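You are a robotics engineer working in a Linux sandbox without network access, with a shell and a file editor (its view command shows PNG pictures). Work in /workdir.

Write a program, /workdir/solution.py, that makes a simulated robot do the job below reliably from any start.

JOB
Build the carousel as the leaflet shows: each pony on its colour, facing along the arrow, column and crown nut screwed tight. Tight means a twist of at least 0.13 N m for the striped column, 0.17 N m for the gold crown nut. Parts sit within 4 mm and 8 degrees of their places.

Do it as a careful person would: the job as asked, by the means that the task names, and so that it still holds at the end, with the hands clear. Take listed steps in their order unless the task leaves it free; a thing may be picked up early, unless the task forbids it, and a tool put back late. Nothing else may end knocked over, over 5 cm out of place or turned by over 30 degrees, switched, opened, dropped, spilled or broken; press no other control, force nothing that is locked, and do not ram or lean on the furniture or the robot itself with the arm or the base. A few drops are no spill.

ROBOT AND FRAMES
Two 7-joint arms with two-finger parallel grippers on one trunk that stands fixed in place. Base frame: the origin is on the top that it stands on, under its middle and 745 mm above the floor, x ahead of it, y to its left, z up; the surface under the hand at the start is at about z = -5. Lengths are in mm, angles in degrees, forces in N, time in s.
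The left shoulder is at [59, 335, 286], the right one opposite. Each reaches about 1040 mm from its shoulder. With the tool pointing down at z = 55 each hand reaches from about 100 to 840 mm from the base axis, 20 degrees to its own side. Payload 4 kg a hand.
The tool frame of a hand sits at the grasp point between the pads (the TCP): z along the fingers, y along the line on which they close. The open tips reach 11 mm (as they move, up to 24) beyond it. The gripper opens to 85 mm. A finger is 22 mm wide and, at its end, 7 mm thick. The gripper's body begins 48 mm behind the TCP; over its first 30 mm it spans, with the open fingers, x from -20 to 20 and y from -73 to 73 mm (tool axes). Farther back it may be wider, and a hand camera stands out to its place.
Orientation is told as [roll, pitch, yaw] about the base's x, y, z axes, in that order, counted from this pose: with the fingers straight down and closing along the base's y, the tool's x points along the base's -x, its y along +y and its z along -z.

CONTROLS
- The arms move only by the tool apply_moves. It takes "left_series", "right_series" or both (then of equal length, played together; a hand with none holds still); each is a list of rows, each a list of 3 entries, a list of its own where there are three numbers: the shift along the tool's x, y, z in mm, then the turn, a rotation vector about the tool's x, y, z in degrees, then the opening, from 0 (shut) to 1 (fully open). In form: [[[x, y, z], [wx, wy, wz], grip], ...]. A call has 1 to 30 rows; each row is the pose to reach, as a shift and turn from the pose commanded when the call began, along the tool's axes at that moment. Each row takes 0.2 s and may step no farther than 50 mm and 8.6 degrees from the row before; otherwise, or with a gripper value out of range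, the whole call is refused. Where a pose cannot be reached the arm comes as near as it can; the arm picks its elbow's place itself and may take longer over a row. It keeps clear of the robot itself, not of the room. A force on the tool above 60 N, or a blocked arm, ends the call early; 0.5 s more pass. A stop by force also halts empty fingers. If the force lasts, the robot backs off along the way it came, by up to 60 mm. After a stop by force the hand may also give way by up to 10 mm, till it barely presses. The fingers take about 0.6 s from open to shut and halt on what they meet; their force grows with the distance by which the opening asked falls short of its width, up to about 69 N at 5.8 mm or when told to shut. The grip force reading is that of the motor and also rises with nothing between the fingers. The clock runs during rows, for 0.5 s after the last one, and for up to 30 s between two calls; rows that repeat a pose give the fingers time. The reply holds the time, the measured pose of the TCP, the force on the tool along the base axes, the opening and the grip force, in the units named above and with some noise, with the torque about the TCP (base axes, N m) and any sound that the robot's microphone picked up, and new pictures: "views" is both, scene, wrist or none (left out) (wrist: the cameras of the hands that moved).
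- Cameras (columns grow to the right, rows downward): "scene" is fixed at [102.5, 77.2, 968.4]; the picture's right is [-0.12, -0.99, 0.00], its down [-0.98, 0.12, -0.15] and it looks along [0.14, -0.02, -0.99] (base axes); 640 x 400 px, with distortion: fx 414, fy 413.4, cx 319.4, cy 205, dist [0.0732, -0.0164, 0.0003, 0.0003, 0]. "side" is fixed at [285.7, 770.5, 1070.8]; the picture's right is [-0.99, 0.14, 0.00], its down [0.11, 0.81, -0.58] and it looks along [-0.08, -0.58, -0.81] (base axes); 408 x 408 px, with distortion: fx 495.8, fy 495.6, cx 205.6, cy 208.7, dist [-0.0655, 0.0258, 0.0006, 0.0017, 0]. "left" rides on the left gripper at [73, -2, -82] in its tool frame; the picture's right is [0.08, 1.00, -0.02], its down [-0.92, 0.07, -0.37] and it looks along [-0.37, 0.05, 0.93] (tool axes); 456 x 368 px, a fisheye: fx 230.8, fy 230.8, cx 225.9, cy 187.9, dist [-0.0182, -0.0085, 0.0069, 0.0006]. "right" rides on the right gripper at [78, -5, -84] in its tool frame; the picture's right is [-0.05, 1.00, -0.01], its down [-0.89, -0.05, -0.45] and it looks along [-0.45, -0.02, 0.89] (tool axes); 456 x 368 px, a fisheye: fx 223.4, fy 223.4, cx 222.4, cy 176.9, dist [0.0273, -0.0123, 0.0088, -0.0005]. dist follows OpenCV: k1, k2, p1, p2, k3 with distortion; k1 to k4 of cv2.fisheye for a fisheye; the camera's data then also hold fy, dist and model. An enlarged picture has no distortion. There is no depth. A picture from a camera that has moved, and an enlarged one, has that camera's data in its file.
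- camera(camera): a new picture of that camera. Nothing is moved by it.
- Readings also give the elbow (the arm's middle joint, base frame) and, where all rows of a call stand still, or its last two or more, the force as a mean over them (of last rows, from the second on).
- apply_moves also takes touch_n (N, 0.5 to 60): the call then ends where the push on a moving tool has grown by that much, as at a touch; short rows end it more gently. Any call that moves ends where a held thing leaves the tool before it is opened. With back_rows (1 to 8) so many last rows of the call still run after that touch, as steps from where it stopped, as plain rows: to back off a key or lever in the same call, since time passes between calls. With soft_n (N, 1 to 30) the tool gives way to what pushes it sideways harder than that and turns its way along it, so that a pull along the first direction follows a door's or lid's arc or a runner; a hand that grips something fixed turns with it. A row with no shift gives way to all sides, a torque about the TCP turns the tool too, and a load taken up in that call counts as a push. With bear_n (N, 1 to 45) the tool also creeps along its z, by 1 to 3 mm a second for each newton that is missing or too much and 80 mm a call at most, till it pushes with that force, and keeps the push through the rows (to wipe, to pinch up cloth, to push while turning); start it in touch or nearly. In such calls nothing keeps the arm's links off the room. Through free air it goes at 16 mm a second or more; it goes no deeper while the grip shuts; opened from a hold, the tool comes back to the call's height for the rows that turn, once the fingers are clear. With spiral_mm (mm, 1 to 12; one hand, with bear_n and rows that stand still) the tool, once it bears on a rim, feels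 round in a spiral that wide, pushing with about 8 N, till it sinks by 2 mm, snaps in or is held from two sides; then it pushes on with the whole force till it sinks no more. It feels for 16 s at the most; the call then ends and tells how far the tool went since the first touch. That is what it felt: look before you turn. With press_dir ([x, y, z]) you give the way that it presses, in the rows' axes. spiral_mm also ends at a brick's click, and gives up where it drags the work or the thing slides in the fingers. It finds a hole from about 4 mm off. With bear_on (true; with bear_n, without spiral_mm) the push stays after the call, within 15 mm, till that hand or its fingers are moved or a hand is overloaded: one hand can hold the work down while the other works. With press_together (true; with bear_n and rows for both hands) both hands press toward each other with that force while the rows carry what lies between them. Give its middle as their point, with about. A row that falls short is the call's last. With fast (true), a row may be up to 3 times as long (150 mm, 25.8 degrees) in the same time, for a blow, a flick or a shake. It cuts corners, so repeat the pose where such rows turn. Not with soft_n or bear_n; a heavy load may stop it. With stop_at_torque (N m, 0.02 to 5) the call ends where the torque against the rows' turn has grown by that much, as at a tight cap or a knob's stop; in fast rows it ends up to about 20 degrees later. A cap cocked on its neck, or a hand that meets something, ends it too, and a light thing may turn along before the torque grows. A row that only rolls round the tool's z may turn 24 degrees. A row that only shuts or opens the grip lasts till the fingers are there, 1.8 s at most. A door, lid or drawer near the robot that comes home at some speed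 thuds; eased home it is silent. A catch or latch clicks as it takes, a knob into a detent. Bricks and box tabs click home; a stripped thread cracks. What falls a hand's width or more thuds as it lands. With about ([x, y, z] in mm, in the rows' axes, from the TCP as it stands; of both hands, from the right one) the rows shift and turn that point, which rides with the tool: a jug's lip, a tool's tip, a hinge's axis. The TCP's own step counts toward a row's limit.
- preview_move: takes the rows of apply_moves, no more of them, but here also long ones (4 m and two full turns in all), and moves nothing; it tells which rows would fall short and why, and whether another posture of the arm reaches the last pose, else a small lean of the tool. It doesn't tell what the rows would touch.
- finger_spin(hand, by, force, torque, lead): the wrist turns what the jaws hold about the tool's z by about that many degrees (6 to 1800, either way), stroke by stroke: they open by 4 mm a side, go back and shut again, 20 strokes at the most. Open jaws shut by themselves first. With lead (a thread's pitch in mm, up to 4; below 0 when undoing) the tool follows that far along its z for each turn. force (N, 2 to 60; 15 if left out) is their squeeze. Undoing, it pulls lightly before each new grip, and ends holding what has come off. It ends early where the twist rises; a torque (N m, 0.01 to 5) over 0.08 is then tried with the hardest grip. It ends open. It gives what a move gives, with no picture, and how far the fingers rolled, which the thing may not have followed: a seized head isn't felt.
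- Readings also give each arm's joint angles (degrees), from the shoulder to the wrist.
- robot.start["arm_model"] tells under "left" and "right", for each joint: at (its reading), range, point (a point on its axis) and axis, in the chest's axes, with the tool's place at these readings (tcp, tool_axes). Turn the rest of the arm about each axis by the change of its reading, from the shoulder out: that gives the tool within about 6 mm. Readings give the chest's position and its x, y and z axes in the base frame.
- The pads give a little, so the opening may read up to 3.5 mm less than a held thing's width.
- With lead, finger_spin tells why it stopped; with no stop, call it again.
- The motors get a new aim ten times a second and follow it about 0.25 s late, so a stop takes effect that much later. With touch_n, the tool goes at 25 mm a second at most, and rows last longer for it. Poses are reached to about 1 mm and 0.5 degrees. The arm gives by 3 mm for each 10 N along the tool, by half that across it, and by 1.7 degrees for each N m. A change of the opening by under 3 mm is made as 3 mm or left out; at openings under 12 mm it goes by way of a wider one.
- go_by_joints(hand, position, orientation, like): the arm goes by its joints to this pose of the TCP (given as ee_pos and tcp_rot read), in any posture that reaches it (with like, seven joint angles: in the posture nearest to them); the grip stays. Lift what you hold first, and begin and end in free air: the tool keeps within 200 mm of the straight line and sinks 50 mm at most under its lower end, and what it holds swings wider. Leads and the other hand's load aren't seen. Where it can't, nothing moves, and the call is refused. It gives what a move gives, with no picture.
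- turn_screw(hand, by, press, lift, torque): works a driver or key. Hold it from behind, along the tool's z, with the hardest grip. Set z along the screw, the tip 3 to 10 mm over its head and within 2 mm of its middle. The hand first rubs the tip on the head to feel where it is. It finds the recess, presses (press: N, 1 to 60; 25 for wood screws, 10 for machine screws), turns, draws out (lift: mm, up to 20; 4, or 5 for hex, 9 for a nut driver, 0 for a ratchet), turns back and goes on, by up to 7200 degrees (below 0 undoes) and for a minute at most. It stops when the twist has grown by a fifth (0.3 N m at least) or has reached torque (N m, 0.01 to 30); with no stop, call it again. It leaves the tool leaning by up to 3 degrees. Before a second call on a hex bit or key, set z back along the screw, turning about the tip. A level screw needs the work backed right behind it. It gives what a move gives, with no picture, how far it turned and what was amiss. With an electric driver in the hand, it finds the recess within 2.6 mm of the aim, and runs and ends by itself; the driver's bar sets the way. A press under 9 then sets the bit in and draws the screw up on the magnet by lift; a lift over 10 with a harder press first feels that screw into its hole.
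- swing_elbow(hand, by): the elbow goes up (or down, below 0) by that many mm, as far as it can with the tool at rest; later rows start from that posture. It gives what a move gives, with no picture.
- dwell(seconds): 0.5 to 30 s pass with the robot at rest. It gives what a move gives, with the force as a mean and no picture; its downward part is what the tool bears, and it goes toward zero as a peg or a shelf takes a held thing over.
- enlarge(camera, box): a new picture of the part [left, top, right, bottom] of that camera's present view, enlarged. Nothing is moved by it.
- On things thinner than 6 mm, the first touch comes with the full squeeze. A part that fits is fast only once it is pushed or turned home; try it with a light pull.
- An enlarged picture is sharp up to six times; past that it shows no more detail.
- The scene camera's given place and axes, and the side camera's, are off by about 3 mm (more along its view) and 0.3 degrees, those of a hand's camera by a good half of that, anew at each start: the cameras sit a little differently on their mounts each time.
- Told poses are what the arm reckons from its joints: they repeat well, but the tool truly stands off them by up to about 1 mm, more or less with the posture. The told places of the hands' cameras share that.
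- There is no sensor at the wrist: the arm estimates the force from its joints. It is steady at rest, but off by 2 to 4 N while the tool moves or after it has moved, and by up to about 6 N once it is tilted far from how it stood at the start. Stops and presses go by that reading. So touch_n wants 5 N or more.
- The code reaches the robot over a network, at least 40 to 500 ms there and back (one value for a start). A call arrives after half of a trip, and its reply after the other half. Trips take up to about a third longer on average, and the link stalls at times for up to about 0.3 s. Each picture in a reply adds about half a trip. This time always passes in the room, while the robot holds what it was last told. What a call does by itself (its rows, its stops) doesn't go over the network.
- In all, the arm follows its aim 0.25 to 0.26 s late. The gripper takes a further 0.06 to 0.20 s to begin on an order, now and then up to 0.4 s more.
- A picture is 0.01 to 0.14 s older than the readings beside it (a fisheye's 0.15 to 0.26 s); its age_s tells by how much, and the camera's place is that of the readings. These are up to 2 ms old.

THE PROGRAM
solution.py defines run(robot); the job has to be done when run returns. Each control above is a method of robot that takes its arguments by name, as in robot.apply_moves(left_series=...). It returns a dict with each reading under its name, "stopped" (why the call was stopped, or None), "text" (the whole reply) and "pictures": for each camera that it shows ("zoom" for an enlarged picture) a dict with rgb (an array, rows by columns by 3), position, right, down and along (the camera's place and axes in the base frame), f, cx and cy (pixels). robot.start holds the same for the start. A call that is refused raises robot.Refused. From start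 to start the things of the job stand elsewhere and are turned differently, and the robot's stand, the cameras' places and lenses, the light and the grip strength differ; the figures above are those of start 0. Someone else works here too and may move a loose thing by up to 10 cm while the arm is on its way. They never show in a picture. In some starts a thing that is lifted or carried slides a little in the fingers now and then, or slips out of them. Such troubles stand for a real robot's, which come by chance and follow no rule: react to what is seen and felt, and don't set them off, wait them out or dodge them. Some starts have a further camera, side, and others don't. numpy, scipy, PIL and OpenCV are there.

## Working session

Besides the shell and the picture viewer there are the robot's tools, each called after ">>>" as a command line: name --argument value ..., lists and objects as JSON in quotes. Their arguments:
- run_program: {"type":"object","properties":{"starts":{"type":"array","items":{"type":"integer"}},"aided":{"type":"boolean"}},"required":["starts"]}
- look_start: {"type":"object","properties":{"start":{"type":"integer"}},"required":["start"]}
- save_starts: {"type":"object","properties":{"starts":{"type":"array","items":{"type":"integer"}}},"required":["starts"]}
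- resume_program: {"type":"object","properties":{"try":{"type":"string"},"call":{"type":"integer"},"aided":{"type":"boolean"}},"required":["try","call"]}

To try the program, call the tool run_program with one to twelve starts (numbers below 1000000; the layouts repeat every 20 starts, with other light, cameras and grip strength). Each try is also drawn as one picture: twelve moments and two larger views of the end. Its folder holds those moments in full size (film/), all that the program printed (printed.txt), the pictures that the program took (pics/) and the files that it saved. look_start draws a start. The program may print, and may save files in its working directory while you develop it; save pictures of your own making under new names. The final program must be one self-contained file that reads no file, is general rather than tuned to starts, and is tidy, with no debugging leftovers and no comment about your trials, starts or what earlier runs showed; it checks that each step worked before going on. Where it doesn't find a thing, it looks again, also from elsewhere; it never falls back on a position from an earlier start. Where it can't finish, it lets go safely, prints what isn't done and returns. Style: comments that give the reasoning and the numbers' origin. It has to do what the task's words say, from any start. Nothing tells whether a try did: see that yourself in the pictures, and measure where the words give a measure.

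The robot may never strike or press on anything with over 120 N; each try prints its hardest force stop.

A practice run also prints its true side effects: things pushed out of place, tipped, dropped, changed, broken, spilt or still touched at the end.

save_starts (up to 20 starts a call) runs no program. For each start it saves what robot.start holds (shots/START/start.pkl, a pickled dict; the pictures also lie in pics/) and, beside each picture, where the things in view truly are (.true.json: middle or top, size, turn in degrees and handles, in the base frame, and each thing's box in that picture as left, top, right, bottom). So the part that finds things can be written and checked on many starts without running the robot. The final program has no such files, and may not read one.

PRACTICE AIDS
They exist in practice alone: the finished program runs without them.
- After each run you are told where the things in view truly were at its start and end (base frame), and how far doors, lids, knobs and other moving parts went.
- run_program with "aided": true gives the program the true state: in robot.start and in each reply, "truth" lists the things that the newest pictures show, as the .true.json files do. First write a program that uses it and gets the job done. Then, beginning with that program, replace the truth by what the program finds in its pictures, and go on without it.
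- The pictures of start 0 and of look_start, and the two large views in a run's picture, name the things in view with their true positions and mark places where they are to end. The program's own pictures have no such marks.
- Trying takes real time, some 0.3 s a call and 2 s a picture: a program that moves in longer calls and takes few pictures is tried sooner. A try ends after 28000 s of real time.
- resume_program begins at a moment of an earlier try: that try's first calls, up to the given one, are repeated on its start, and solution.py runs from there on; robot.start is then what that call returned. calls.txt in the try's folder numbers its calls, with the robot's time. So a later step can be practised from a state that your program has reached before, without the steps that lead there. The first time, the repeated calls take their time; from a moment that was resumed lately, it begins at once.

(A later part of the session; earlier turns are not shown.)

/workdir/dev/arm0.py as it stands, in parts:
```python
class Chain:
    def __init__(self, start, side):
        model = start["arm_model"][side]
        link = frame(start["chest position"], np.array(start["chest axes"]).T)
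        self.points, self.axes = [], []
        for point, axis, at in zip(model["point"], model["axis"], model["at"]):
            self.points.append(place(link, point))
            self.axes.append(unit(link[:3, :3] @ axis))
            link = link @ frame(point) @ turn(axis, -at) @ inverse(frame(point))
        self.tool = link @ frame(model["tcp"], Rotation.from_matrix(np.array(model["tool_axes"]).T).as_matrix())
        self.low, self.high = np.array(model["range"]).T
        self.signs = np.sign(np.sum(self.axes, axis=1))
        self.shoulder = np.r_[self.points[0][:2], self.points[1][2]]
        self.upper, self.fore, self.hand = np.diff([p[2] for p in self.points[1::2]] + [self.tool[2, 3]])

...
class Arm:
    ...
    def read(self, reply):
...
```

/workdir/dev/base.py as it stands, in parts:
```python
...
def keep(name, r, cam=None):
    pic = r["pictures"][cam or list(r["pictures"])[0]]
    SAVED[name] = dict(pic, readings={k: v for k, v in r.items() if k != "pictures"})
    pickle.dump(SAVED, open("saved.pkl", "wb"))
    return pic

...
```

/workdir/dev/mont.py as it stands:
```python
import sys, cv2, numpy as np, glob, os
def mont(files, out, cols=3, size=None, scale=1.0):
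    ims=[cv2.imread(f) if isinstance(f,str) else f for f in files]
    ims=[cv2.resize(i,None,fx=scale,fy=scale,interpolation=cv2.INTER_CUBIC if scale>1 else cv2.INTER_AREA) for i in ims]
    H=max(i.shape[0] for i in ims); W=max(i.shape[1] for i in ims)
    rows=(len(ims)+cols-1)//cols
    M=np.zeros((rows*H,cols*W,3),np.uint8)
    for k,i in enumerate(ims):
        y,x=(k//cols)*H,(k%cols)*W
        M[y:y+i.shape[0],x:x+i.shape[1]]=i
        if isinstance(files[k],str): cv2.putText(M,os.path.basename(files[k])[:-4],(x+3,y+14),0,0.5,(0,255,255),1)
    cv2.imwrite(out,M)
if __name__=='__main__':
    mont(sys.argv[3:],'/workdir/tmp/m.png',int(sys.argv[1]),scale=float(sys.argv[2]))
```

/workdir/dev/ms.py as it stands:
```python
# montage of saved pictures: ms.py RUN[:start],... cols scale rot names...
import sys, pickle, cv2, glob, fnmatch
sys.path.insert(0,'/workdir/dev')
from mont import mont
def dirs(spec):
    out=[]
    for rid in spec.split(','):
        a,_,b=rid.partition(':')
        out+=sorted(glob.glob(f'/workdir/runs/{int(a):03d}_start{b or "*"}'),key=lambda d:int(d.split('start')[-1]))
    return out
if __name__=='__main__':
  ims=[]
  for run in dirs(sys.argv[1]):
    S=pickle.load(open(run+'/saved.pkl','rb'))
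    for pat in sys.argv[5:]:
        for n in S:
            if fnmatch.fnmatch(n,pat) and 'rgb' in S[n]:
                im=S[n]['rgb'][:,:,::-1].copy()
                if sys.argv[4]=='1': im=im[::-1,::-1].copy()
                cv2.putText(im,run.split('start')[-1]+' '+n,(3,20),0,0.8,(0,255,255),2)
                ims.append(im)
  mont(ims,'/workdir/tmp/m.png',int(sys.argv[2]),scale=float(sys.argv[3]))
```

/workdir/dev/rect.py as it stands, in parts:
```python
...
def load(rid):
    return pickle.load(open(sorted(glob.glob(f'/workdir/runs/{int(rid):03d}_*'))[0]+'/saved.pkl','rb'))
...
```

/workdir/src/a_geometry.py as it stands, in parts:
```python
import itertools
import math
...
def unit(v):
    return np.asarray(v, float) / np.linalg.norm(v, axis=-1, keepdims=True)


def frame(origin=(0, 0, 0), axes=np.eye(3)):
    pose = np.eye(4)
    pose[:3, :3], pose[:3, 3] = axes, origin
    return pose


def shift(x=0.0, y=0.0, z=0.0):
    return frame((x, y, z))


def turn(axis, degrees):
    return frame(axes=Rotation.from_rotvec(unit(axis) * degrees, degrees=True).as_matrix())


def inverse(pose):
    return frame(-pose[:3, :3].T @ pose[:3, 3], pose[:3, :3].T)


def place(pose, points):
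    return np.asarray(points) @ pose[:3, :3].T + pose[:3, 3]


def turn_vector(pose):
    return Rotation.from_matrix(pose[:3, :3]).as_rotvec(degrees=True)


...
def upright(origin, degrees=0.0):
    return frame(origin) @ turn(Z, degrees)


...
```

View /workdir/tmp/m.png

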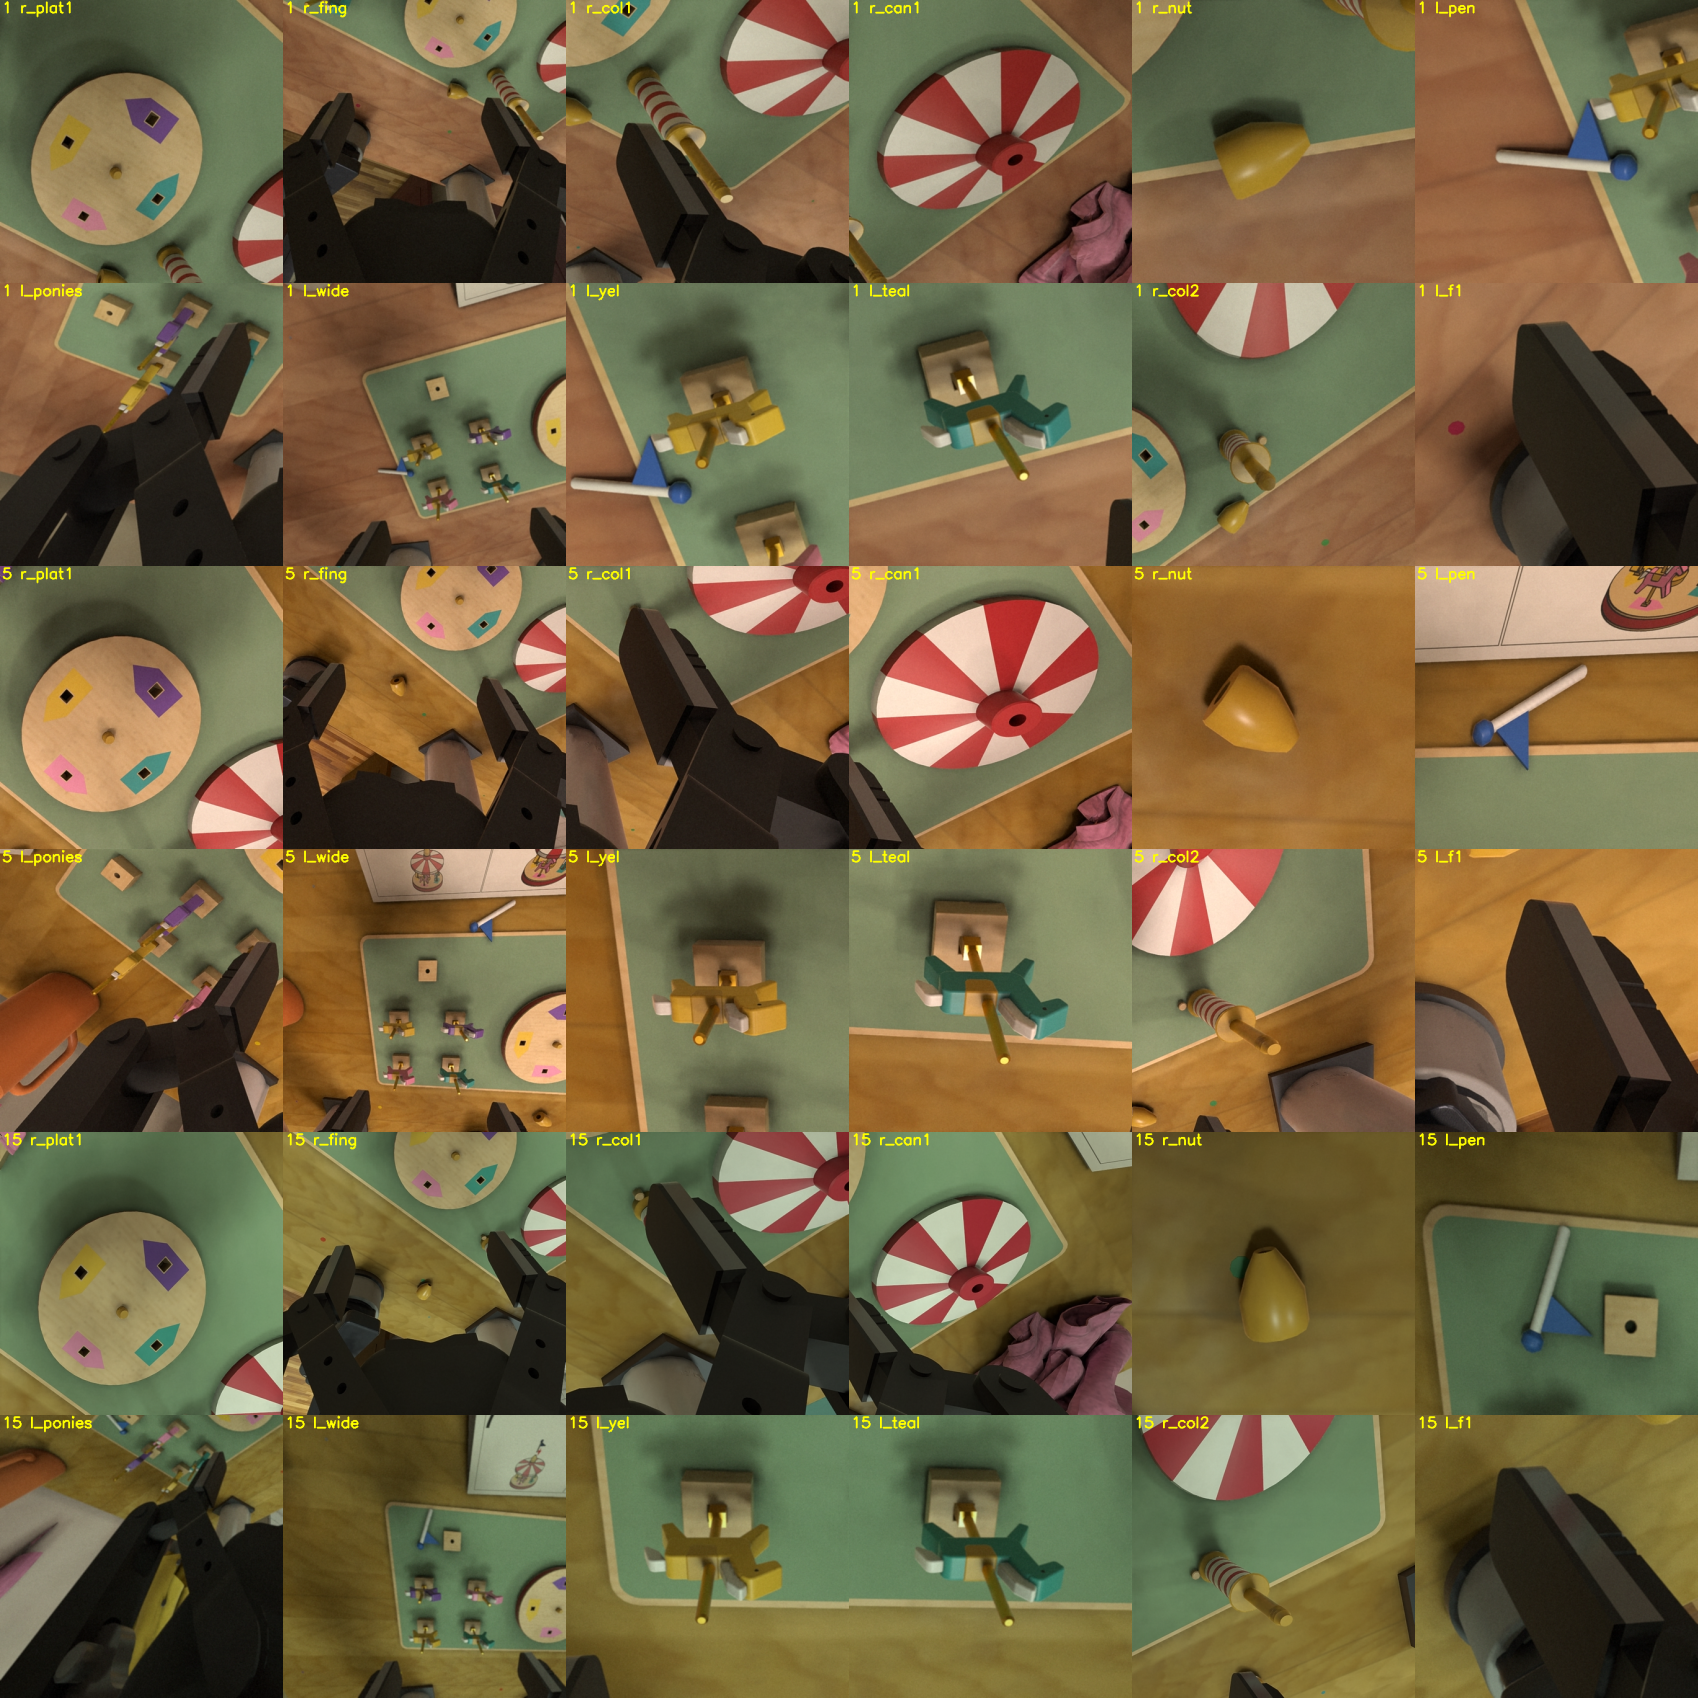

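```bash
cd /workdir && cat > src/b_shapes.py <<'EOF'


# ------------------------------------------------------------------ shapes
# A shape is a list of convex pieces, each a colour and its corner points.

class Shape:
    def __init__(self, pieces):
        self.pieces = [(colour, np.array(corners, float)) for colour, corners in pieces]
        self.colours = np.array([colour for colour, _ in pieces] + ["nothing"])
        self.corners = np.vstack([corners for _, corners in self.pieces])
        planes, edges, self.owners = [], [], []
        for number, (_, corners) in enumerate(self.pieces):
            hull = ConvexHull(corners)
            planes.append(np.unique(hull.equations.round(6), axis=0))
            normals = hull.equations[:, :3]
            for face, k in itertools.product(range(len(normals)), range(3)):
                other = hull.neighbors[face, k]
                if face < other and normals[face] @ normals[other] < 0.99999:
                    edges.append([*corners[np.delete(hull.simplices[face], k)], normals[face], normals[other]])
                    self.owners.append(number)
        self.edges, self.owners = np.array(edges), np.array(self.owners)
        self.planes = np.vstack(planes).astype(np.float32)
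        self.firsts = np.cumsum([0] + [len(p) for p in planes[:-1]])

    def hit(self, eye, points):
        """The piece (-1: none) that each ray from the eye meets first, and at what share of the way to its point."""
        slope = (points - eye).astype(np.float32) @ self.planes[:, :3].T + np.float32(1e-9)
        share = -(self.planes @ np.r_[eye, 1].astype(np.float32)) / slope
        enters = np.maximum.reduceat(np.where(slope < 0, share, 0), self.firsts, axis=1)
        leaves = np.minimum.reduceat(np.where(slope > 0, share, np.inf), self.firsts, axis=1)
        enters[enters >= leaves] = np.inf
        return np.where(np.isfinite(enters.min(1)), enters.argmin(1), -1), enters.min(1)

    def gap(self, points):
        """About how far each point lies outside the shape."""
        heights = points.astype(np.float32) @ self.planes[:, :3].T + self.planes[:, 3]
        return np.maximum.reduceat(heights, self.firsts, axis=1).min(1)

    def outline(self, eye, spacing):
        """Points on the borders of colour that the eye sees, with their outward normals and inner colours."""
        a, b, n1, n2 = self.edges.transpose(1, 0, 2)
        rim = np.flatnonzero(np.sum((eye - a) * n1, 1) * np.sum((eye - a) * n2, 1) < 0)
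        ends = np.r_[0, np.cumsum(np.linalg.norm(np.cross(b - a, unit(a - eye))[rim], axis=1))]
        share, index = np.modf(np.interp(np.arange(spacing / 2, ends[-1], spacing), ends, np.arange(len(ends))))
        index = rim[index.astype(int)]
        points = a[index] + share[:, None] * (b - a)[index]
        normals = unit(np.cross((b - a)[index], points - eye))
        normals *= np.sign(np.sum(normals * (n1 + n2)[index], 1))[:, None]
        inner, outer = (self.hit(eye, points + side * normals)[0] for side in (-0.3, 0.3))
        seen = (inner == self.owners[index]) & (self.colours[inner] != self.colours[outer])
        return points[seen], normals[seen], self.colours[inner[seen]]


def block(xs, ys, zs):
    return list(itertools.product(xs, ys, zs))


def lathe(profile, angles=range(0, 360, 15)):
    """A profile of (radius, z) swept about z."""
    return [(r * math.cos(a), r * math.sin(a), z) for r, z in profile for a in np.radians(angles)]


def plate(outline, half):
    """An outline of (x, z) with a half thickness along y."""
    return [(x, y, z) for x, z in outline for y in (-half, half)]


def tip_reach(opening):
    """How far the fingertips lie beyond the TCP: they swing on 57.5 mm links, from 11 mm open to 24 mm shut."""
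    return math.sqrt(57.5**2 - (opening / 2 - 5.7)**2) - 33


@functools.lru_cache(maxsize=None)
def gripper_shape(opening):
    """The hand in its tool frame; the first two pieces are the pads, the last is the camera."""
    y, z = opening / 2, tip_reach(opening)
    finger = [(11, [(y, z), (y + 7.5, z), (y + 7.5, z - 37.5), (y, z - 37.5)]),
              (8, [(y + 7, z - 5), (y + 13, z - 11), (y + 16, z - 38), (y + 7, z - 38)]),
              (14, [(y + 14, z - 34), (y + 32, z - 47), (60 + y / 3, -55 - y / 2), (60 + y / 4, -94), (25, -94)]),
              (20, [(y + 1, z - 39), (y + 14, z - 39), (y + 15, z - 48), (20, -84), (6, -78)])]
    pieces = [[(x, side * v, w) for v, w in outline for x in (-half, half)]
              for half, outline in finger for side in (-1, 1)]
    pieces += [block((-20, 20), (-38, 38), [-62]) + block((-32, 32), (-43, 43), (-80, -105)),
               lathe([(39, -100), (46, -145), (46, -330)], range(0, 360, 30)),
               block((-54, -34), (-22, 22), (-122, -86)),
               block((0, 80), (-48, 48), (-168, -142)),
               block((30, 100), (-22, 22), (-125, -84))]
    return Shape([("black", piece) for piece in pieces])


# The kit's parts at their nominal size (platform 160 mm across, column 130 mm
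# high), as measured in enlarged pictures. Each has its origin under its axis.

PONY_COLOURS = ("teal", "purple", "pink", "yellow")    # in the leaflet's order
SOCKETS = {colour: turn(Z, angle) @ shift(53.3, 0, 22) @ turn(Z, 90)    # x runs along the arrow
           for colour, angle in zip(PONY_COLOURS, (0, 90, 270, 180))}


def platform_shape():
    around = range(0, 360, 6)
    arrow = [(x, y, z) for x, y in [(-20, -12), (-20, 12), (12, -12), (12, 12), (30, 0)] for z in (0, 0.1)]
    pieces = [("maroon", lathe([(80, 0), (80, 21.9)], around)), ("wood", lathe([(80, 21.9), (80, 22)], around)),
              ("gold", lathe([(4.8, 22), (4.8, 30), (3.4, 34)]))]
    for colour, socket in SOCKETS.items():
        pieces += [(colour, place(socket, arrow)), ("black", place(socket, block((-4.3, 4.3), (-4.3, 4.3), (0.1, 0.2))))]
    return Shape(pieces)


def column_shape():
    bands = itertools.pairwise([10.5, 21, 26, 35.5, 40.5, 50, 55, 64.5, 69.5, 75.5])
    return Shape([("gold", lathe([(15, 0), (15, 6.5), (12, 10.5)])),
                  *[(colour, lathe([(12, low), (12, high)]))
                    for colour, (low, high) in zip(itertools.cycle(("white", "red")), bands)],
                  ("gold", lathe([(12, 75.5), (15, 82), (14, 83)])),
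                  ("gold", lathe([(4.8, 83), (4.8, 126.5), (3.5, 130)]))])


def pony_shape(colour):
    dx = 2.5
    sh = lambda o: [(x + dx, z) for x, z in o]
    return Shape([("gold", block((-4, 4), (-4, 4), (0, 20))), ("gold", lathe([(2.5, 20), (2.5, 97)], range(0, 360, 30))),
                  ("gold", plate(sh([(-8.8, 52.5), (2.4, 52.6), (3.2, 61.9), (-9.5, 62)]), 6)),
                  (colour, plate(sh([(-19.1, 59.4), (8.6, 61.1), (16.8, 52.6), (11.2, 45.8), (-10.8, 46), (-19, 49.1)]), 5.5)),
                  (colour, plate(sh([(-19, 49.1), (-23.9, 33.7), (-19.1, 32.2), (-10.8, 46)]), 5.5)),
                  (colour, plate(sh([(11.2, 45.8), (20.7, 32.9), (24.4, 35.6), (16.8, 49.2)]), 5.5)),
                  (colour, plate(sh([(8.6, 61.1), (11.8, 74), (19.6, 67.1), (16.8, 52.6)]), 5.5)),
                  (colour, plate(sh([(14, 74.9), (16.7, 78), (30.3, 68.7), (27.8, 64.1), (19.6, 67.1)]), 5.5)),
                  ("white", plate(sh([(4.3, 62.1), (6.8, 75.1), (13, 81.9), (15.2, 78.6), (12, 73.5), (8.2, 61.7)]), 3)),
                  ("white", plate(sh([(-18.6, 60.5), (-24.6, 61), (-29.1, 49.4), (-27.9, 48.7), (-20.9, 54.4)]), 3))])


def canopy_shape():
    sectors = [(colour, lathe([(0, 0), (79.5, 0), (79.5, 8), (15.7, 30.5), (0, 30.5)], np.linspace(a, a + 30, 5)))
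               for colour, a in zip(itertools.cycle(("white", "red")), range(0, 360, 30))]
    return Shape(sectors + [("red", lathe([(15.7, 30.5), (15.7, 45)])), ("black", lathe([(5.3, 45), (5.3, 45.1)]))])


def nut_shape():
    return Shape([("gold", lathe([(12, 0), (13.6, 3), (13.6, 14), (10.5, 22.5), (4.5, 32)])),
                  ("black", lathe([(3.2, 32), (3.2, 32.1)])), ("black", lathe([(5, -0.1), (5, 0)]))])


def pennant_shape():
    knob = [(6 * math.sin(a), 53 + 6 * math.cos(a)) for a in np.radians(range(0, 181, 30))]
    return Shape([("white", lathe([(3, 0), (3, 48)], range(0, 360, 30))), ("blue", lathe(knob, range(0, 360, 30))),
                  ("blue", plate([(3, 30), (3, 47), (30, 38.5)], 1.2))])
EOF
sed -i 's/^import itertools/import functools\nimport itertools/' src/a_geometry.py; python3 -V; python3 -c "import numpy,scipy,cv2;print(numpy.__version__,scipy.__version__,cv2.__version__)"
python3 dev/ms.py 4 4 0.9 0 purside2 yelside col coltop nut can plat stud pen g1 g2 g3
```

```text
Python 3.13.15
2.3.5 1.16.1 4.12.0
```

View /workdir/tmp/m.png

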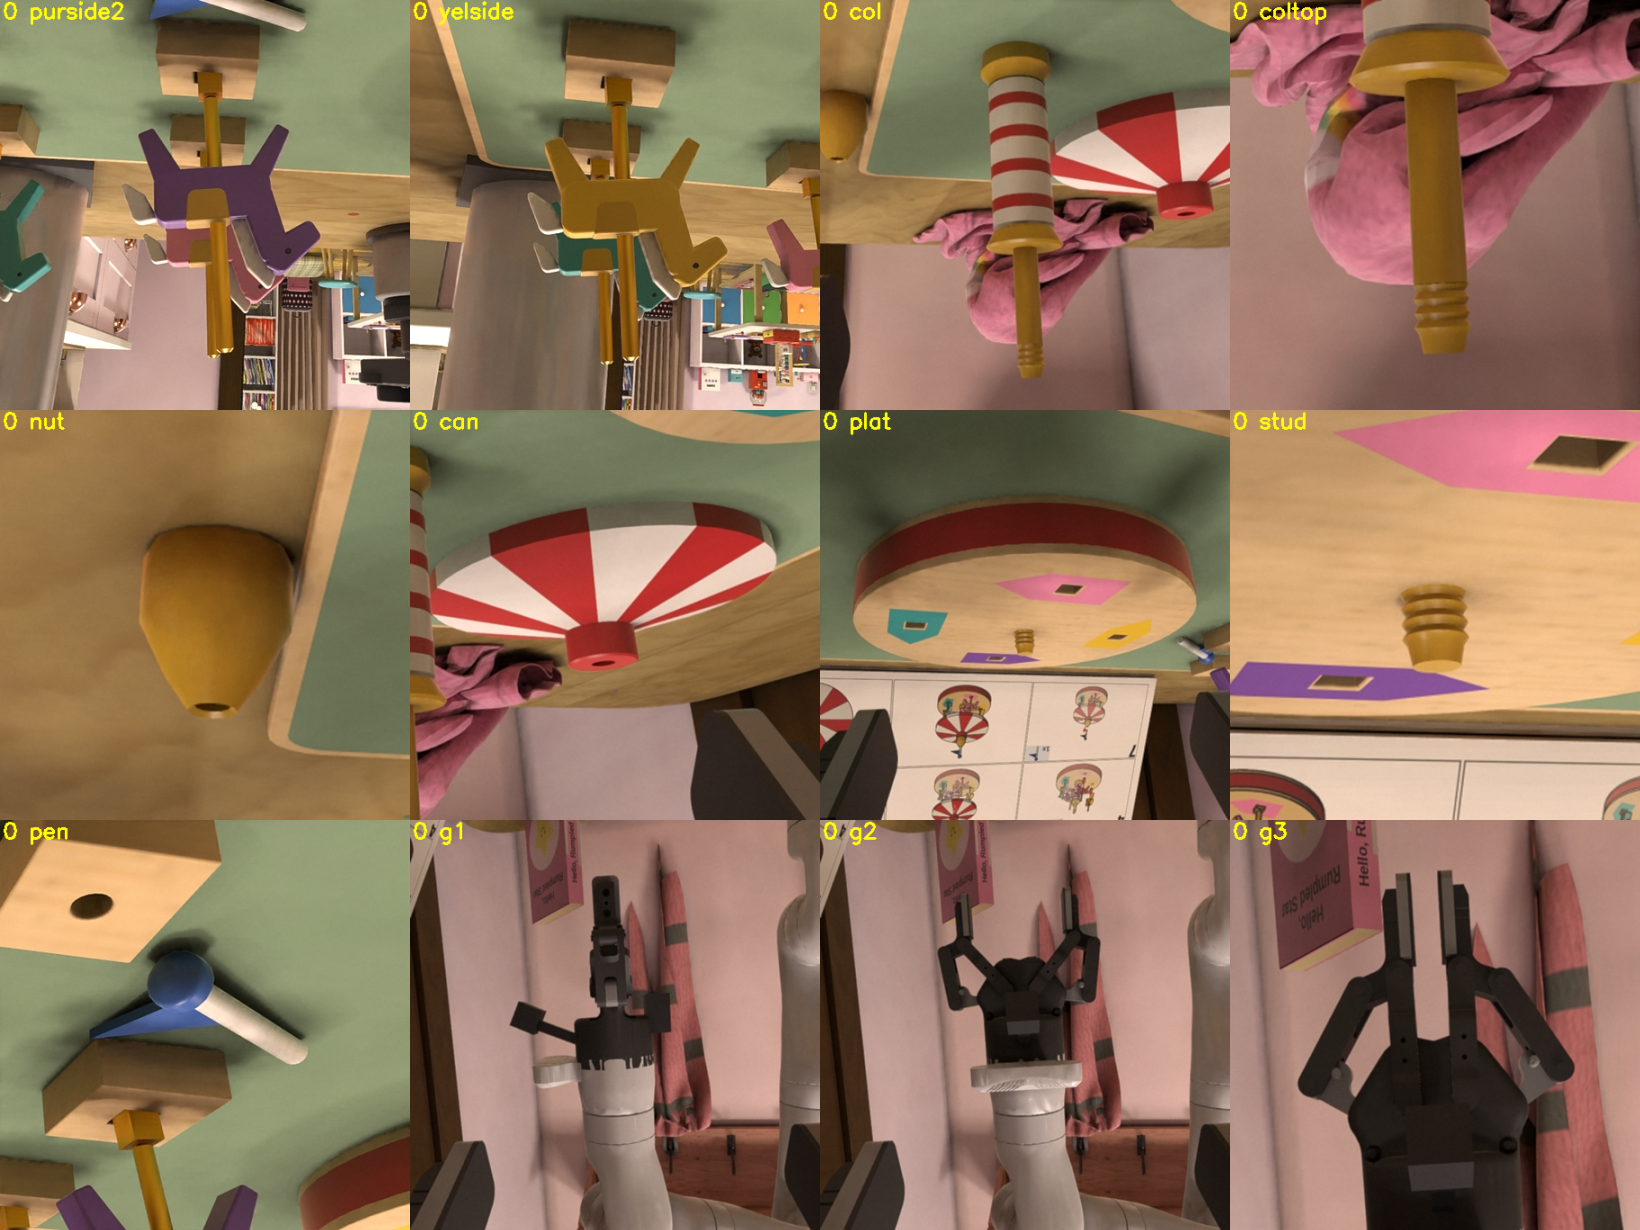

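```bash
cd /workdir && python3 - <<'EOF'
s=open('src/b_shapes.py').read()
s=s.replace('''[("maroon", lathe([(80, 0), (80, 21.9)], around)), ("wood", lathe([(80, 21.9), (80, 22)], around)),''','''[("red", lathe([(80, 3), (80, 19)], around)), ("wood", lathe([(80, 19), (80, 21), (79, 22)], around)),''')
open('src/b_shapes.py','w').write(s)
EOF
cat > src/c_vision.py <<'EOF'


# ------------------------------------------------------------------ vision

class Thing:
    """A shape at a pose; size holds its scale factors along its own axes."""

    def __init__(self, name, shape, pose=None, size=(1.0, 1.0, 1.0)):
        self.name, self.shape, self.pose, self.size = name, shape, pose, np.asarray(size)

    def at(self, pose):
        return Thing(self.name, self.shape, pose, self.size)

    def to_base(self, points):
        return place(self.pose, points * self.size)

    def to_own(self, points):
        return place(inverse(self.pose), points) / self.size

    def outline(self, view, spacing, others=()):
        """The shape's outline in the base frame, as far as the view shows it."""
        points, normals, colours = self.shape.outline(self.to_own(view.eye), spacing)
        points, normals = self.to_base(points), unit(normals / self.size) @ self.pose[:3, :3].T
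        seen = view.shows(points)
        for other in [*view.hands, *others]:
            if seen.any():
                seen[seen] = other.shape.hit(other.to_own(view.eye), other.to_own(points[seen]))[1] > 0.995
        return points[seen], normals[seen], colours[seen], len(points)


def camera_pose(picture):
    return frame(picture["position"], np.c_[picture["right"], picture["down"], picture["along"]])


class View:
    """An enlarged picture, which is a plain pinhole picture."""

    def __init__(self, picture, offset=(0, 0, 0), hands=()):
        self.rgb = cv2.GaussianBlur(picture["rgb"].astype(np.float32), (0, 0), 0.8)
        self.pose = frame(offset) @ camera_pose(picture)
        self.eye = self.pose[:3, 3]
        self.focal, self.centre = picture["f"], np.array([picture["cx"], picture["cy"]])
        self.hands = hands

    def pixels(self, points):
        local = place(inverse(self.pose), points)
        return self.centre + self.focal * local[..., :2] / np.maximum(local[..., 2:], 1)

    def shows(self, points):
        pixels = self.pixels(points)
        return ((pixels > 3) & (pixels < np.array(self.rgb.shape[1::-1]) - 4)).all(-1)

    def colour_at(self, points):
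        return cv2.remap(self.rgb, self.pixels(points).astype(np.float32), None, cv2.INTER_LINEAR,
                         borderMode=cv2.BORDER_REPLICATE)

    def grain(self, point):
        """The size of a pixel at this point."""
        return place(inverse(self.pose), point)[2] / self.focal


def likeness(rgb, colour):
    return np.ones(rgb.shape[:-1])


def contrast(a, b):
    """How much two colours differ. A change of hue counts more than one of brightness, which a shadow makes too."""
    change = (a - b) / (a + b + 24)
    grey = change.mean(-1, keepdims=True)
    return np.sqrt(grey[..., 0]**2 + 4 * np.sum((change - grey)**2, -1))


def edges_across(view, points, normals, colours, reach):
    """Offsets along the normals, and for each point and offset the evidence (0 to 1) that its border lies there."""
    step = max(view.grain(points.mean(0)), reach / 25)
    count = math.ceil(reach / step) + 3
    offsets = step * np.arange(-count, count + 1)
    rgb = view.colour_at(points[:, None] + offsets[:, None] * normals[:, None])
    change = contrast(rgb[:, 1:-3], rgb[:, 3:-1])
    before, here, after = change[:, :-2], change[:, 1:-1], change[:, 2:]
    peak = (here > before) & (here >= after)
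    exact = offsets[3:-3] + step * peak * (after - before) / np.maximum(2 * (2 * here - before - after), 1e-6)
    alike = np.zeros(rgb.shape[:2])
    for colour in set(colours):
        alike[colours == colour] = likeness(rgb[colours == colour], colour)
    return exact, peak * here**2 / (here**2 + 0.04**2) * (0.1 + 0.9 * alike[:, :-6])


def fit(thing, views, spread, others=(), about=None, reach=6.0, size_spread=(0, 0)):
    """Moves a thing till its outline lies on the views' edges. Returns it, and the share of the outline that does.

    spread tells how far the pose may be off: three shifts and three turns, in the frame about.
    """
    if about is None:
        about = frame(thing.to_base(thing.shape.corners.mean(0)))
    spread = np.r_[spread[:3], np.radians(spread[3:]), size_spread]
    first, state, match = thing, np.zeros(8), 0.0
    for blur in np.geomspace(reach / 2, 0.3, 7):
        rows, whole = [], 0
        for view in views:
            points, normals, colours, count = thing.outline(view, 1.5, others)
            whole += max(len(points), 0.4 * count)
            if len(points):
                lever, normal = place(inverse(about), points), normals @ about[:3, :3]
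                grow = thing.to_own(points) * (normals @ thing.pose[:3, :3])
                slopes = np.c_[normal, np.cross(lever, normal), grow[:, :2].sum(1), grow[:, 2]] * spread
                width = max(blur, 0.7 * view.grain(points.mean(0)))
                rows.append((slopes, width, *edges_across(view, points, normals, colours, 3 * width + 1)))
        step = np.zeros(8)
        for _ in range(8):
            stiffness, pull, match = np.eye(8), -state.copy(), 0.0
            for slopes, width, offsets, evidence in rows:
                near = evidence * np.exp(-0.5 * ((offsets - (slopes @ step)[:, None]) / width)**2)
                weights, aims = near.max(1), offsets[np.arange(len(near)), near.argmax(1)]
                match += weights.sum() / whole
                weighted = slopes.T * weights / (4 * width**2)
                stiffness, pull = stiffness + weighted @ slopes, pull + weighted @ aims
            step = np.linalg.solve(stiffness, pull)
        state += step
        change = state * spread
        move = frame(change[:3], Rotation.from_rotvec(change[3:6]).as_matrix())
        thing = Thing(first.name, first.shape, about @ move @ inverse(about) @ first.pose, first.size + change[[6, 6, 7]])
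    return thing, match
EOF
cat > dev/lib.py <<'EOF'
import sys,glob,pickle,time,json
sys.path.insert(0,'/workdir/dev')
from mont import mont
from ms import dirs
for _f in sorted(glob.glob('/workdir/src/*.py')): exec(compile(open(_f).read(),_f,'exec'))
np.set_printoptions(precision=2,suppress=True,linewidth=200)
def data(spec='9,10'):
    return {int(d.split('start')[-1]):pickle.load(open(d+'/saved.pkl','rb')) for d in dirs(spec)}
def TR(S,key):
    for p in S.values():
        for t in p.get('truth') or p.get('readings',{}).get('truth',[]):
            if key in t['name']: return t
def sizes(S):
    sx=TR(S,'board')['size'][0]/660; sz=TR(S,'column')['size'][2]/130
    return np.array([sx,sx,sz])
def mkview(p,off=(0,0,0)):
    if p.get('tool') is None: return View(p)
    return View(p,p['tool'][:3,:3]@np.array(off,float),[Thing('hand',gripper_shape(round(p['width'])),p['tool'])])
def overlay(view,things,text='',k=2,others=(),gain=1.0,spacing=1.0):
    im=cv2.resize(np.clip(view.rgb[:,:,::-1]*gain,0,255).astype(np.uint8),None,fx=k,fy=k,interpolation=cv2.INTER_CUBIC)
    for th in things:
        P=th.outline(view,spacing,others)[0]
        for u,v in (view.pixels(P)+0.5)*k-0.5:
            cv2.circle(im,(int(u*8),int(v*8)),8,(255,255,0),-1,cv2.LINE_AA,3)
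    cv2.putText(im,text,(3,int(12*k)),0,0.45*k,(0,255,255),max(1,int(k)))
    return im
def truepose(S,key,shape):
    t=TR(S,key); sz=sizes(S)
    mid=(shape.corners.min(0)+shape.corners.max(0))/2*sz
    return upright(t['centre'],t['yaw'])@frame(-mid)
EOF
cat > dev/t2.py <<'EOF'
from lib import *
S=data('4')[0]
ims=[]
for n,key,sh in [('purside2','purple',pony_shape('purple')),('yelside','yellow',pony_shape('yellow')),('col','column',column_shape()),('nut','nut',nut_shape()),('can','canopy',canopy_shape()),('plat','platform',platform_shape())]:
    v=View(S[n]); th=Thing(key,sh,truepose(S,key,sh))
    t=time.time()
    f,m=fit(th,[v],[2,2,2,4,4,4],reach=8)
    print(n,m,(inverse(th.pose)@f.pose)[:3,3],turn_vector(inverse(th.pose)@f.pose),time.time()-t)
    ims.append(overlay(v,[f],'')[::-1,::-1])
mont(ims,'/workdir/tmp/m.png',3,scale=0.72)
EOF
cd dev && python3 t2.py
```

```text
purside2 0.5108512400367273 [-4.47  4.3  -0.15] [4.75 6.99 1.5 ] 0.022701263427734375
yelside 0.5757448228499236 [-4.02  2.23 -0.45] [4.53 6.66 4.38] 0.024103879928588867
col 0.6066808488378738 [-0.82  3.23  0.84] [ 1.66  0.58 -1.05] 0.03890490531921387
nut 0.7364982701866858 [ 0.01 -0.38  1.16] [-0.79 -0.36  0.13] 0.00939798355102539
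can 0.4192563493247172 [-0.1   0.39  0.96] [ 0.23 -0.29  0.74] 0.05004000663757324
plat 0.6336792554676629 [0.07 0.75 4.28] [ 0.09 -0.07  0.61] 0.041884422302246094
```

View /workdir/tmp/m.png

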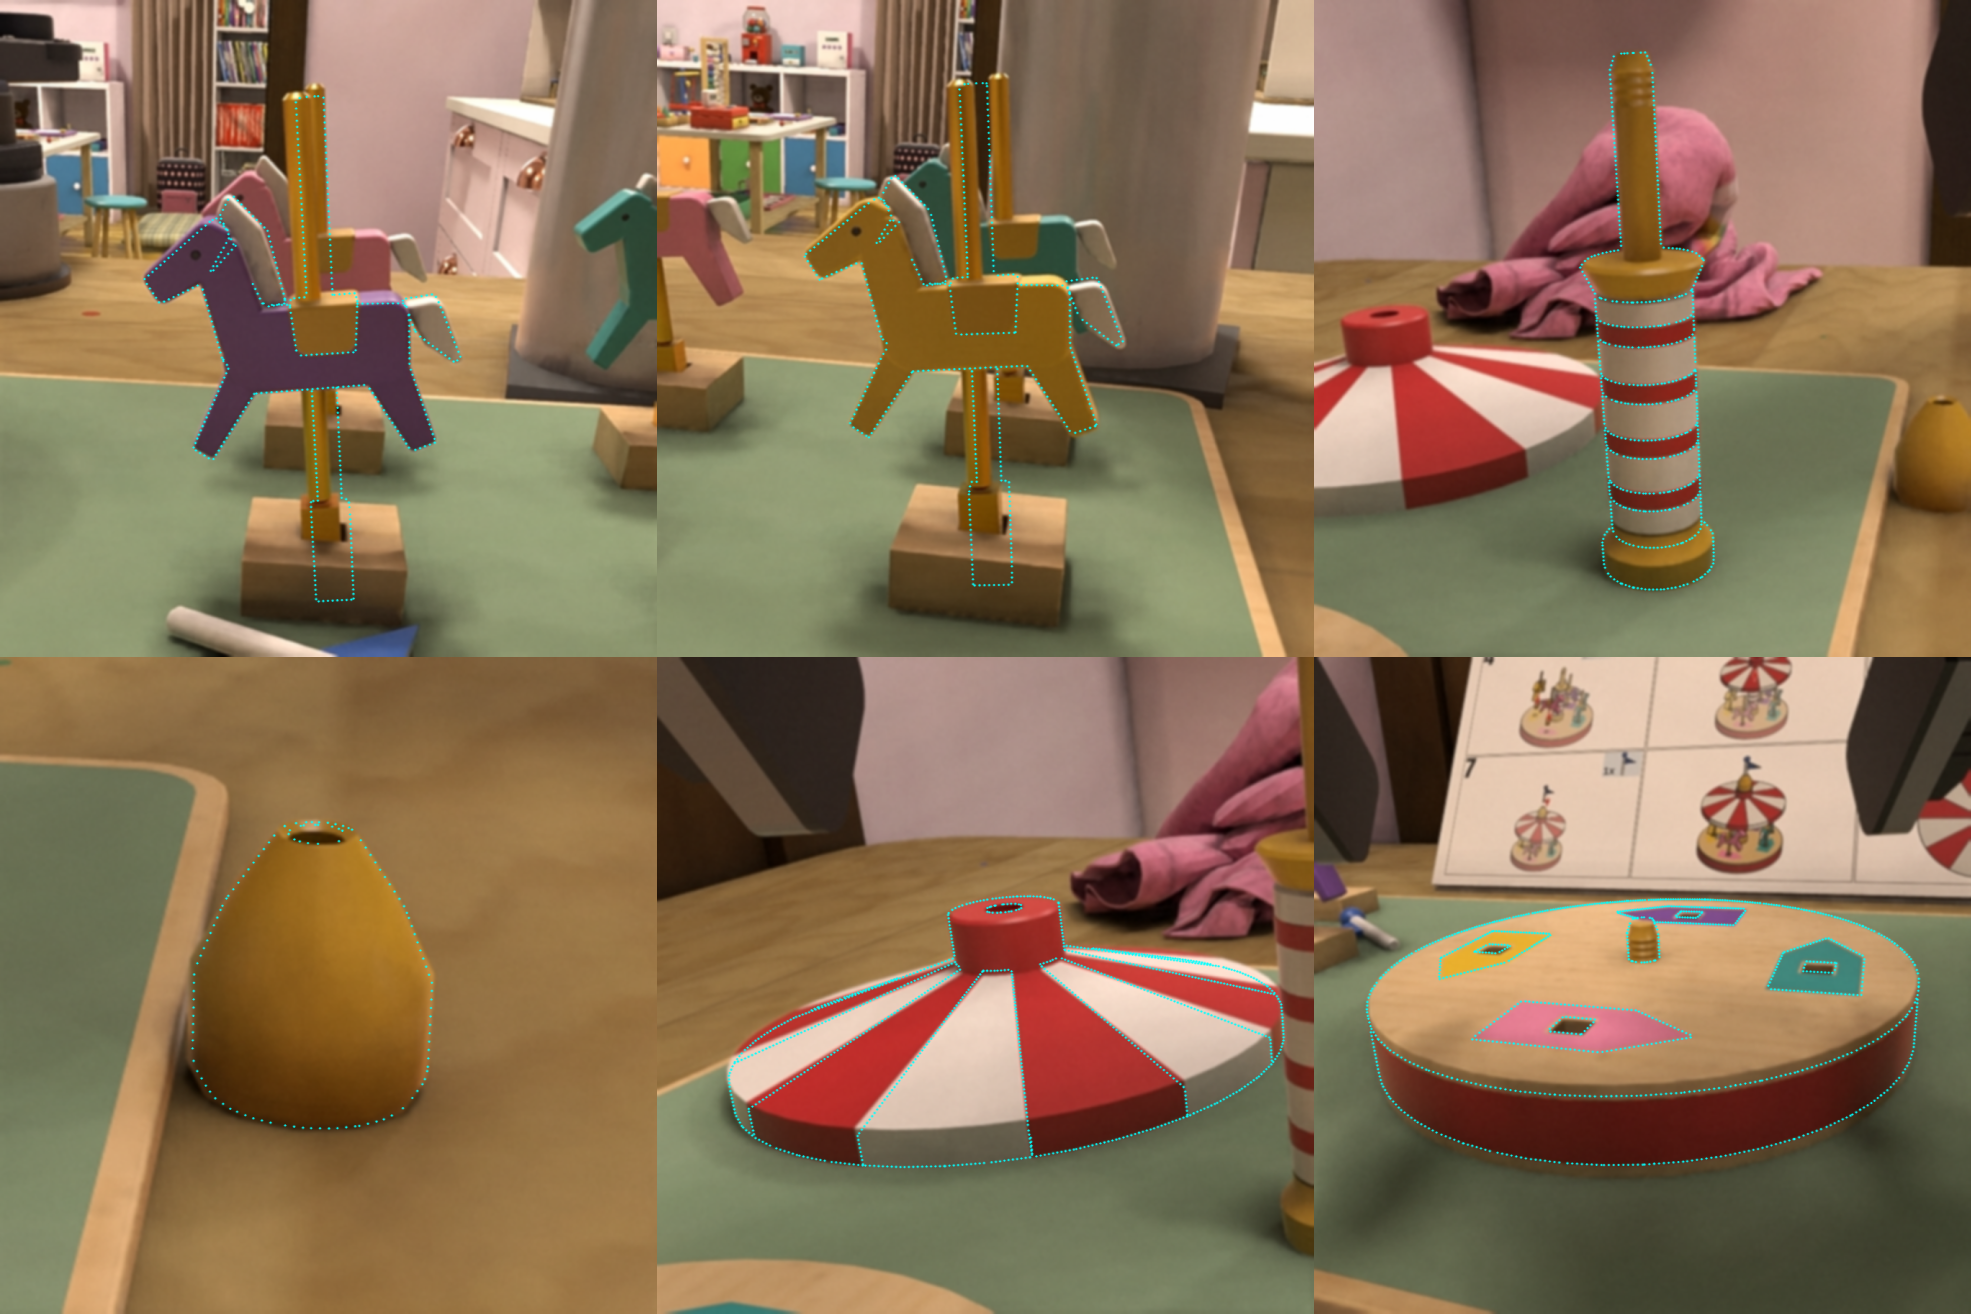

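```bash
cd /workdir && sed -i 's/dx = 2.5/dx = 0/' src/b_shapes.py && cat > dev/t3.py <<'EOF'
from lib import *
D=data(); ims=[]
for st,S in D.items():
  for n in 'rl':
    p=S[n+'_f1']; 
    pads=Thing('pads',Shape(gripper_shape(85.3).pieces[:2]),p['tool'])
    rest=Thing('rest',Shape(gripper_shape(85.3).pieces[2:-1]),p['tool'])
    vs=[View(S[n+k]) for k in('_f1','_f2')]
    f,m=fit(pads,vs,[2,2,2,0,0,0],about=p['tool'],reach=6,others=[rest])
    off=-(inverse(pads.pose)@f.pose)[:3,3]
    out=[]
    for o in (np.zeros(3),off):
        sh=platform_shape(); th=Thing('p',sh,truepose(S,'platform',sh),sizes(S))
        g,mm=fit(th,[mkview(S[n+k],o) for k in('_plat1','_plat2')],[5,5,5,0,0,3],reach=8,size_spread=(0.02,0))
        out+=[(g.pose-th.pose)[:3,3],round(mm,2),round(g.size[0]/th.size[0],3)]
    print(st,n,p['width'],off,round(m,2),*out)
    if st in(0,1,5):
        ims+=[overlay(v,[f],'',others=[rest],gain=2.5) for v in vs]+[overlay(View(S[n+'_fing']),[Thing('g',Shape(gripper_shape(85.3).pieces[:-1]),f.pose)],gain=2)]
mont(ims,'/workdir/tmp/m.png',6,scale=0.36)
EOF
cd dev && python3 t3.py
```

```text
0 r 85.3 [2.25 0.29 0.5 ] 0.47 [-1.35  0.95  5.78] 0.68 0.991 [0.26 1.01 1.97] 0.69 1.005
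0 l 85.3 [-0.78 -0.27  1.65] 0.49 [ 0.56 -1.06  2.84] 0.65 1.006 [ 0.04 -0.69  2.43] 0.7 1.002
1 r 85.2 [ 1.14 -0.15 -0.12] 0.55 [-0.32 -0.61  2.49] 0.7 0.999 [ 0.45 -0.33  0.91] 0.69 1.006
1 l 85.2 [-1.24 -1.71  0.77] 0.52 [0. 0. 0.] 0.0 1.0 [0. 0. 0.] 0.0 1.0
2 r 85.1 [ 4.16  0.77 -3.03] 0.39 [-2.56  1.34  2.73] 0.47 0.981 [0. 0. 0.] 0.0 1.0
2 l 85.1 [ 2.14 -2.48 -0.87] 0.53 [-1.73 -1.47  2.88] 0.45 0.998 [ 1.3   0.34 -0.23] 0.69 1.013
4 r 85.3 [ 3.51 -0.8  -2.36] 0.52 [-2.47 -0.79  3.11] 0.53 0.987 [0. 0. 0.] 0.0 1.0
4 l 85.3 [0.34 0.5  2.01] 0.44 [-0.06  0.52  2.3 ] 0.64 1.007 [ 0.16  0.03 -0.28] 0.68 1.009
5 r 85.2 [ 1.6   1.83 -0.1 ] 0.55 [-1.35  2.05  3.24] 0.49 0.998 [1.27 0.88 0.82] 0.68 1.009
5 l 85.2 [ 0.91 -0.79  0.24] 0.49 [0. 0. 0.] 0.0 1.0 [0. 0. 0.] 0.0 1.0
9 r 85.3 [ 0.97 -0.81  0.55] 0.5 [0.45 0.22 4.27] 0.77 0.997 [1.01 1.05 2.3 ] 0.66 1.003
9 l 85.3 [ 1.25 -0.3  -2.42] 0.54 [0. 0. 0.] 0.0 1.0 [0. 0. 0.] 0.0 1.0
14 r 85.3 [ 2.71  0.09 -1.78] 0.54 [ 0.31 -1.77  2.36] 0.68 0.999 [ 2.28 -1.42  0.04] 0.69 1.016
14 l 85.3 [ 3.19 -2.14  1.89] 0.46 [-1.45 -2.51  7.  ] 0.45 0.991 [ 2.09 -1.13 -0.08] 0.67 1.012
15 r 85.2 [ 3.17 -0.78 -1.18] 0.46 [0. 0. 0.] 0.0 1.0 [0. 0. 0.] 0.0 1.0
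15 l 85.2 [ 1.75  2.   -0.29] 0.5 [-0.87  0.46  2.97] 0.51 1.001 [ 0.13 -1.48  0.49] 0.54 1.011
19 r 85.2 [1.71 0.49 1.47] 0.48 [-0.74 -0.34  4.91] 0.54 1.0 [ 0.67 -0.45  0.84] 0.63 1.011
19 l 85.2 [ 2.71 -0.3  -0.58] 0.52 [-1.84 -0.03  4.88] 0.67 0.987 [ 0.11 -0.26  1.34] 0.69 1.004
```

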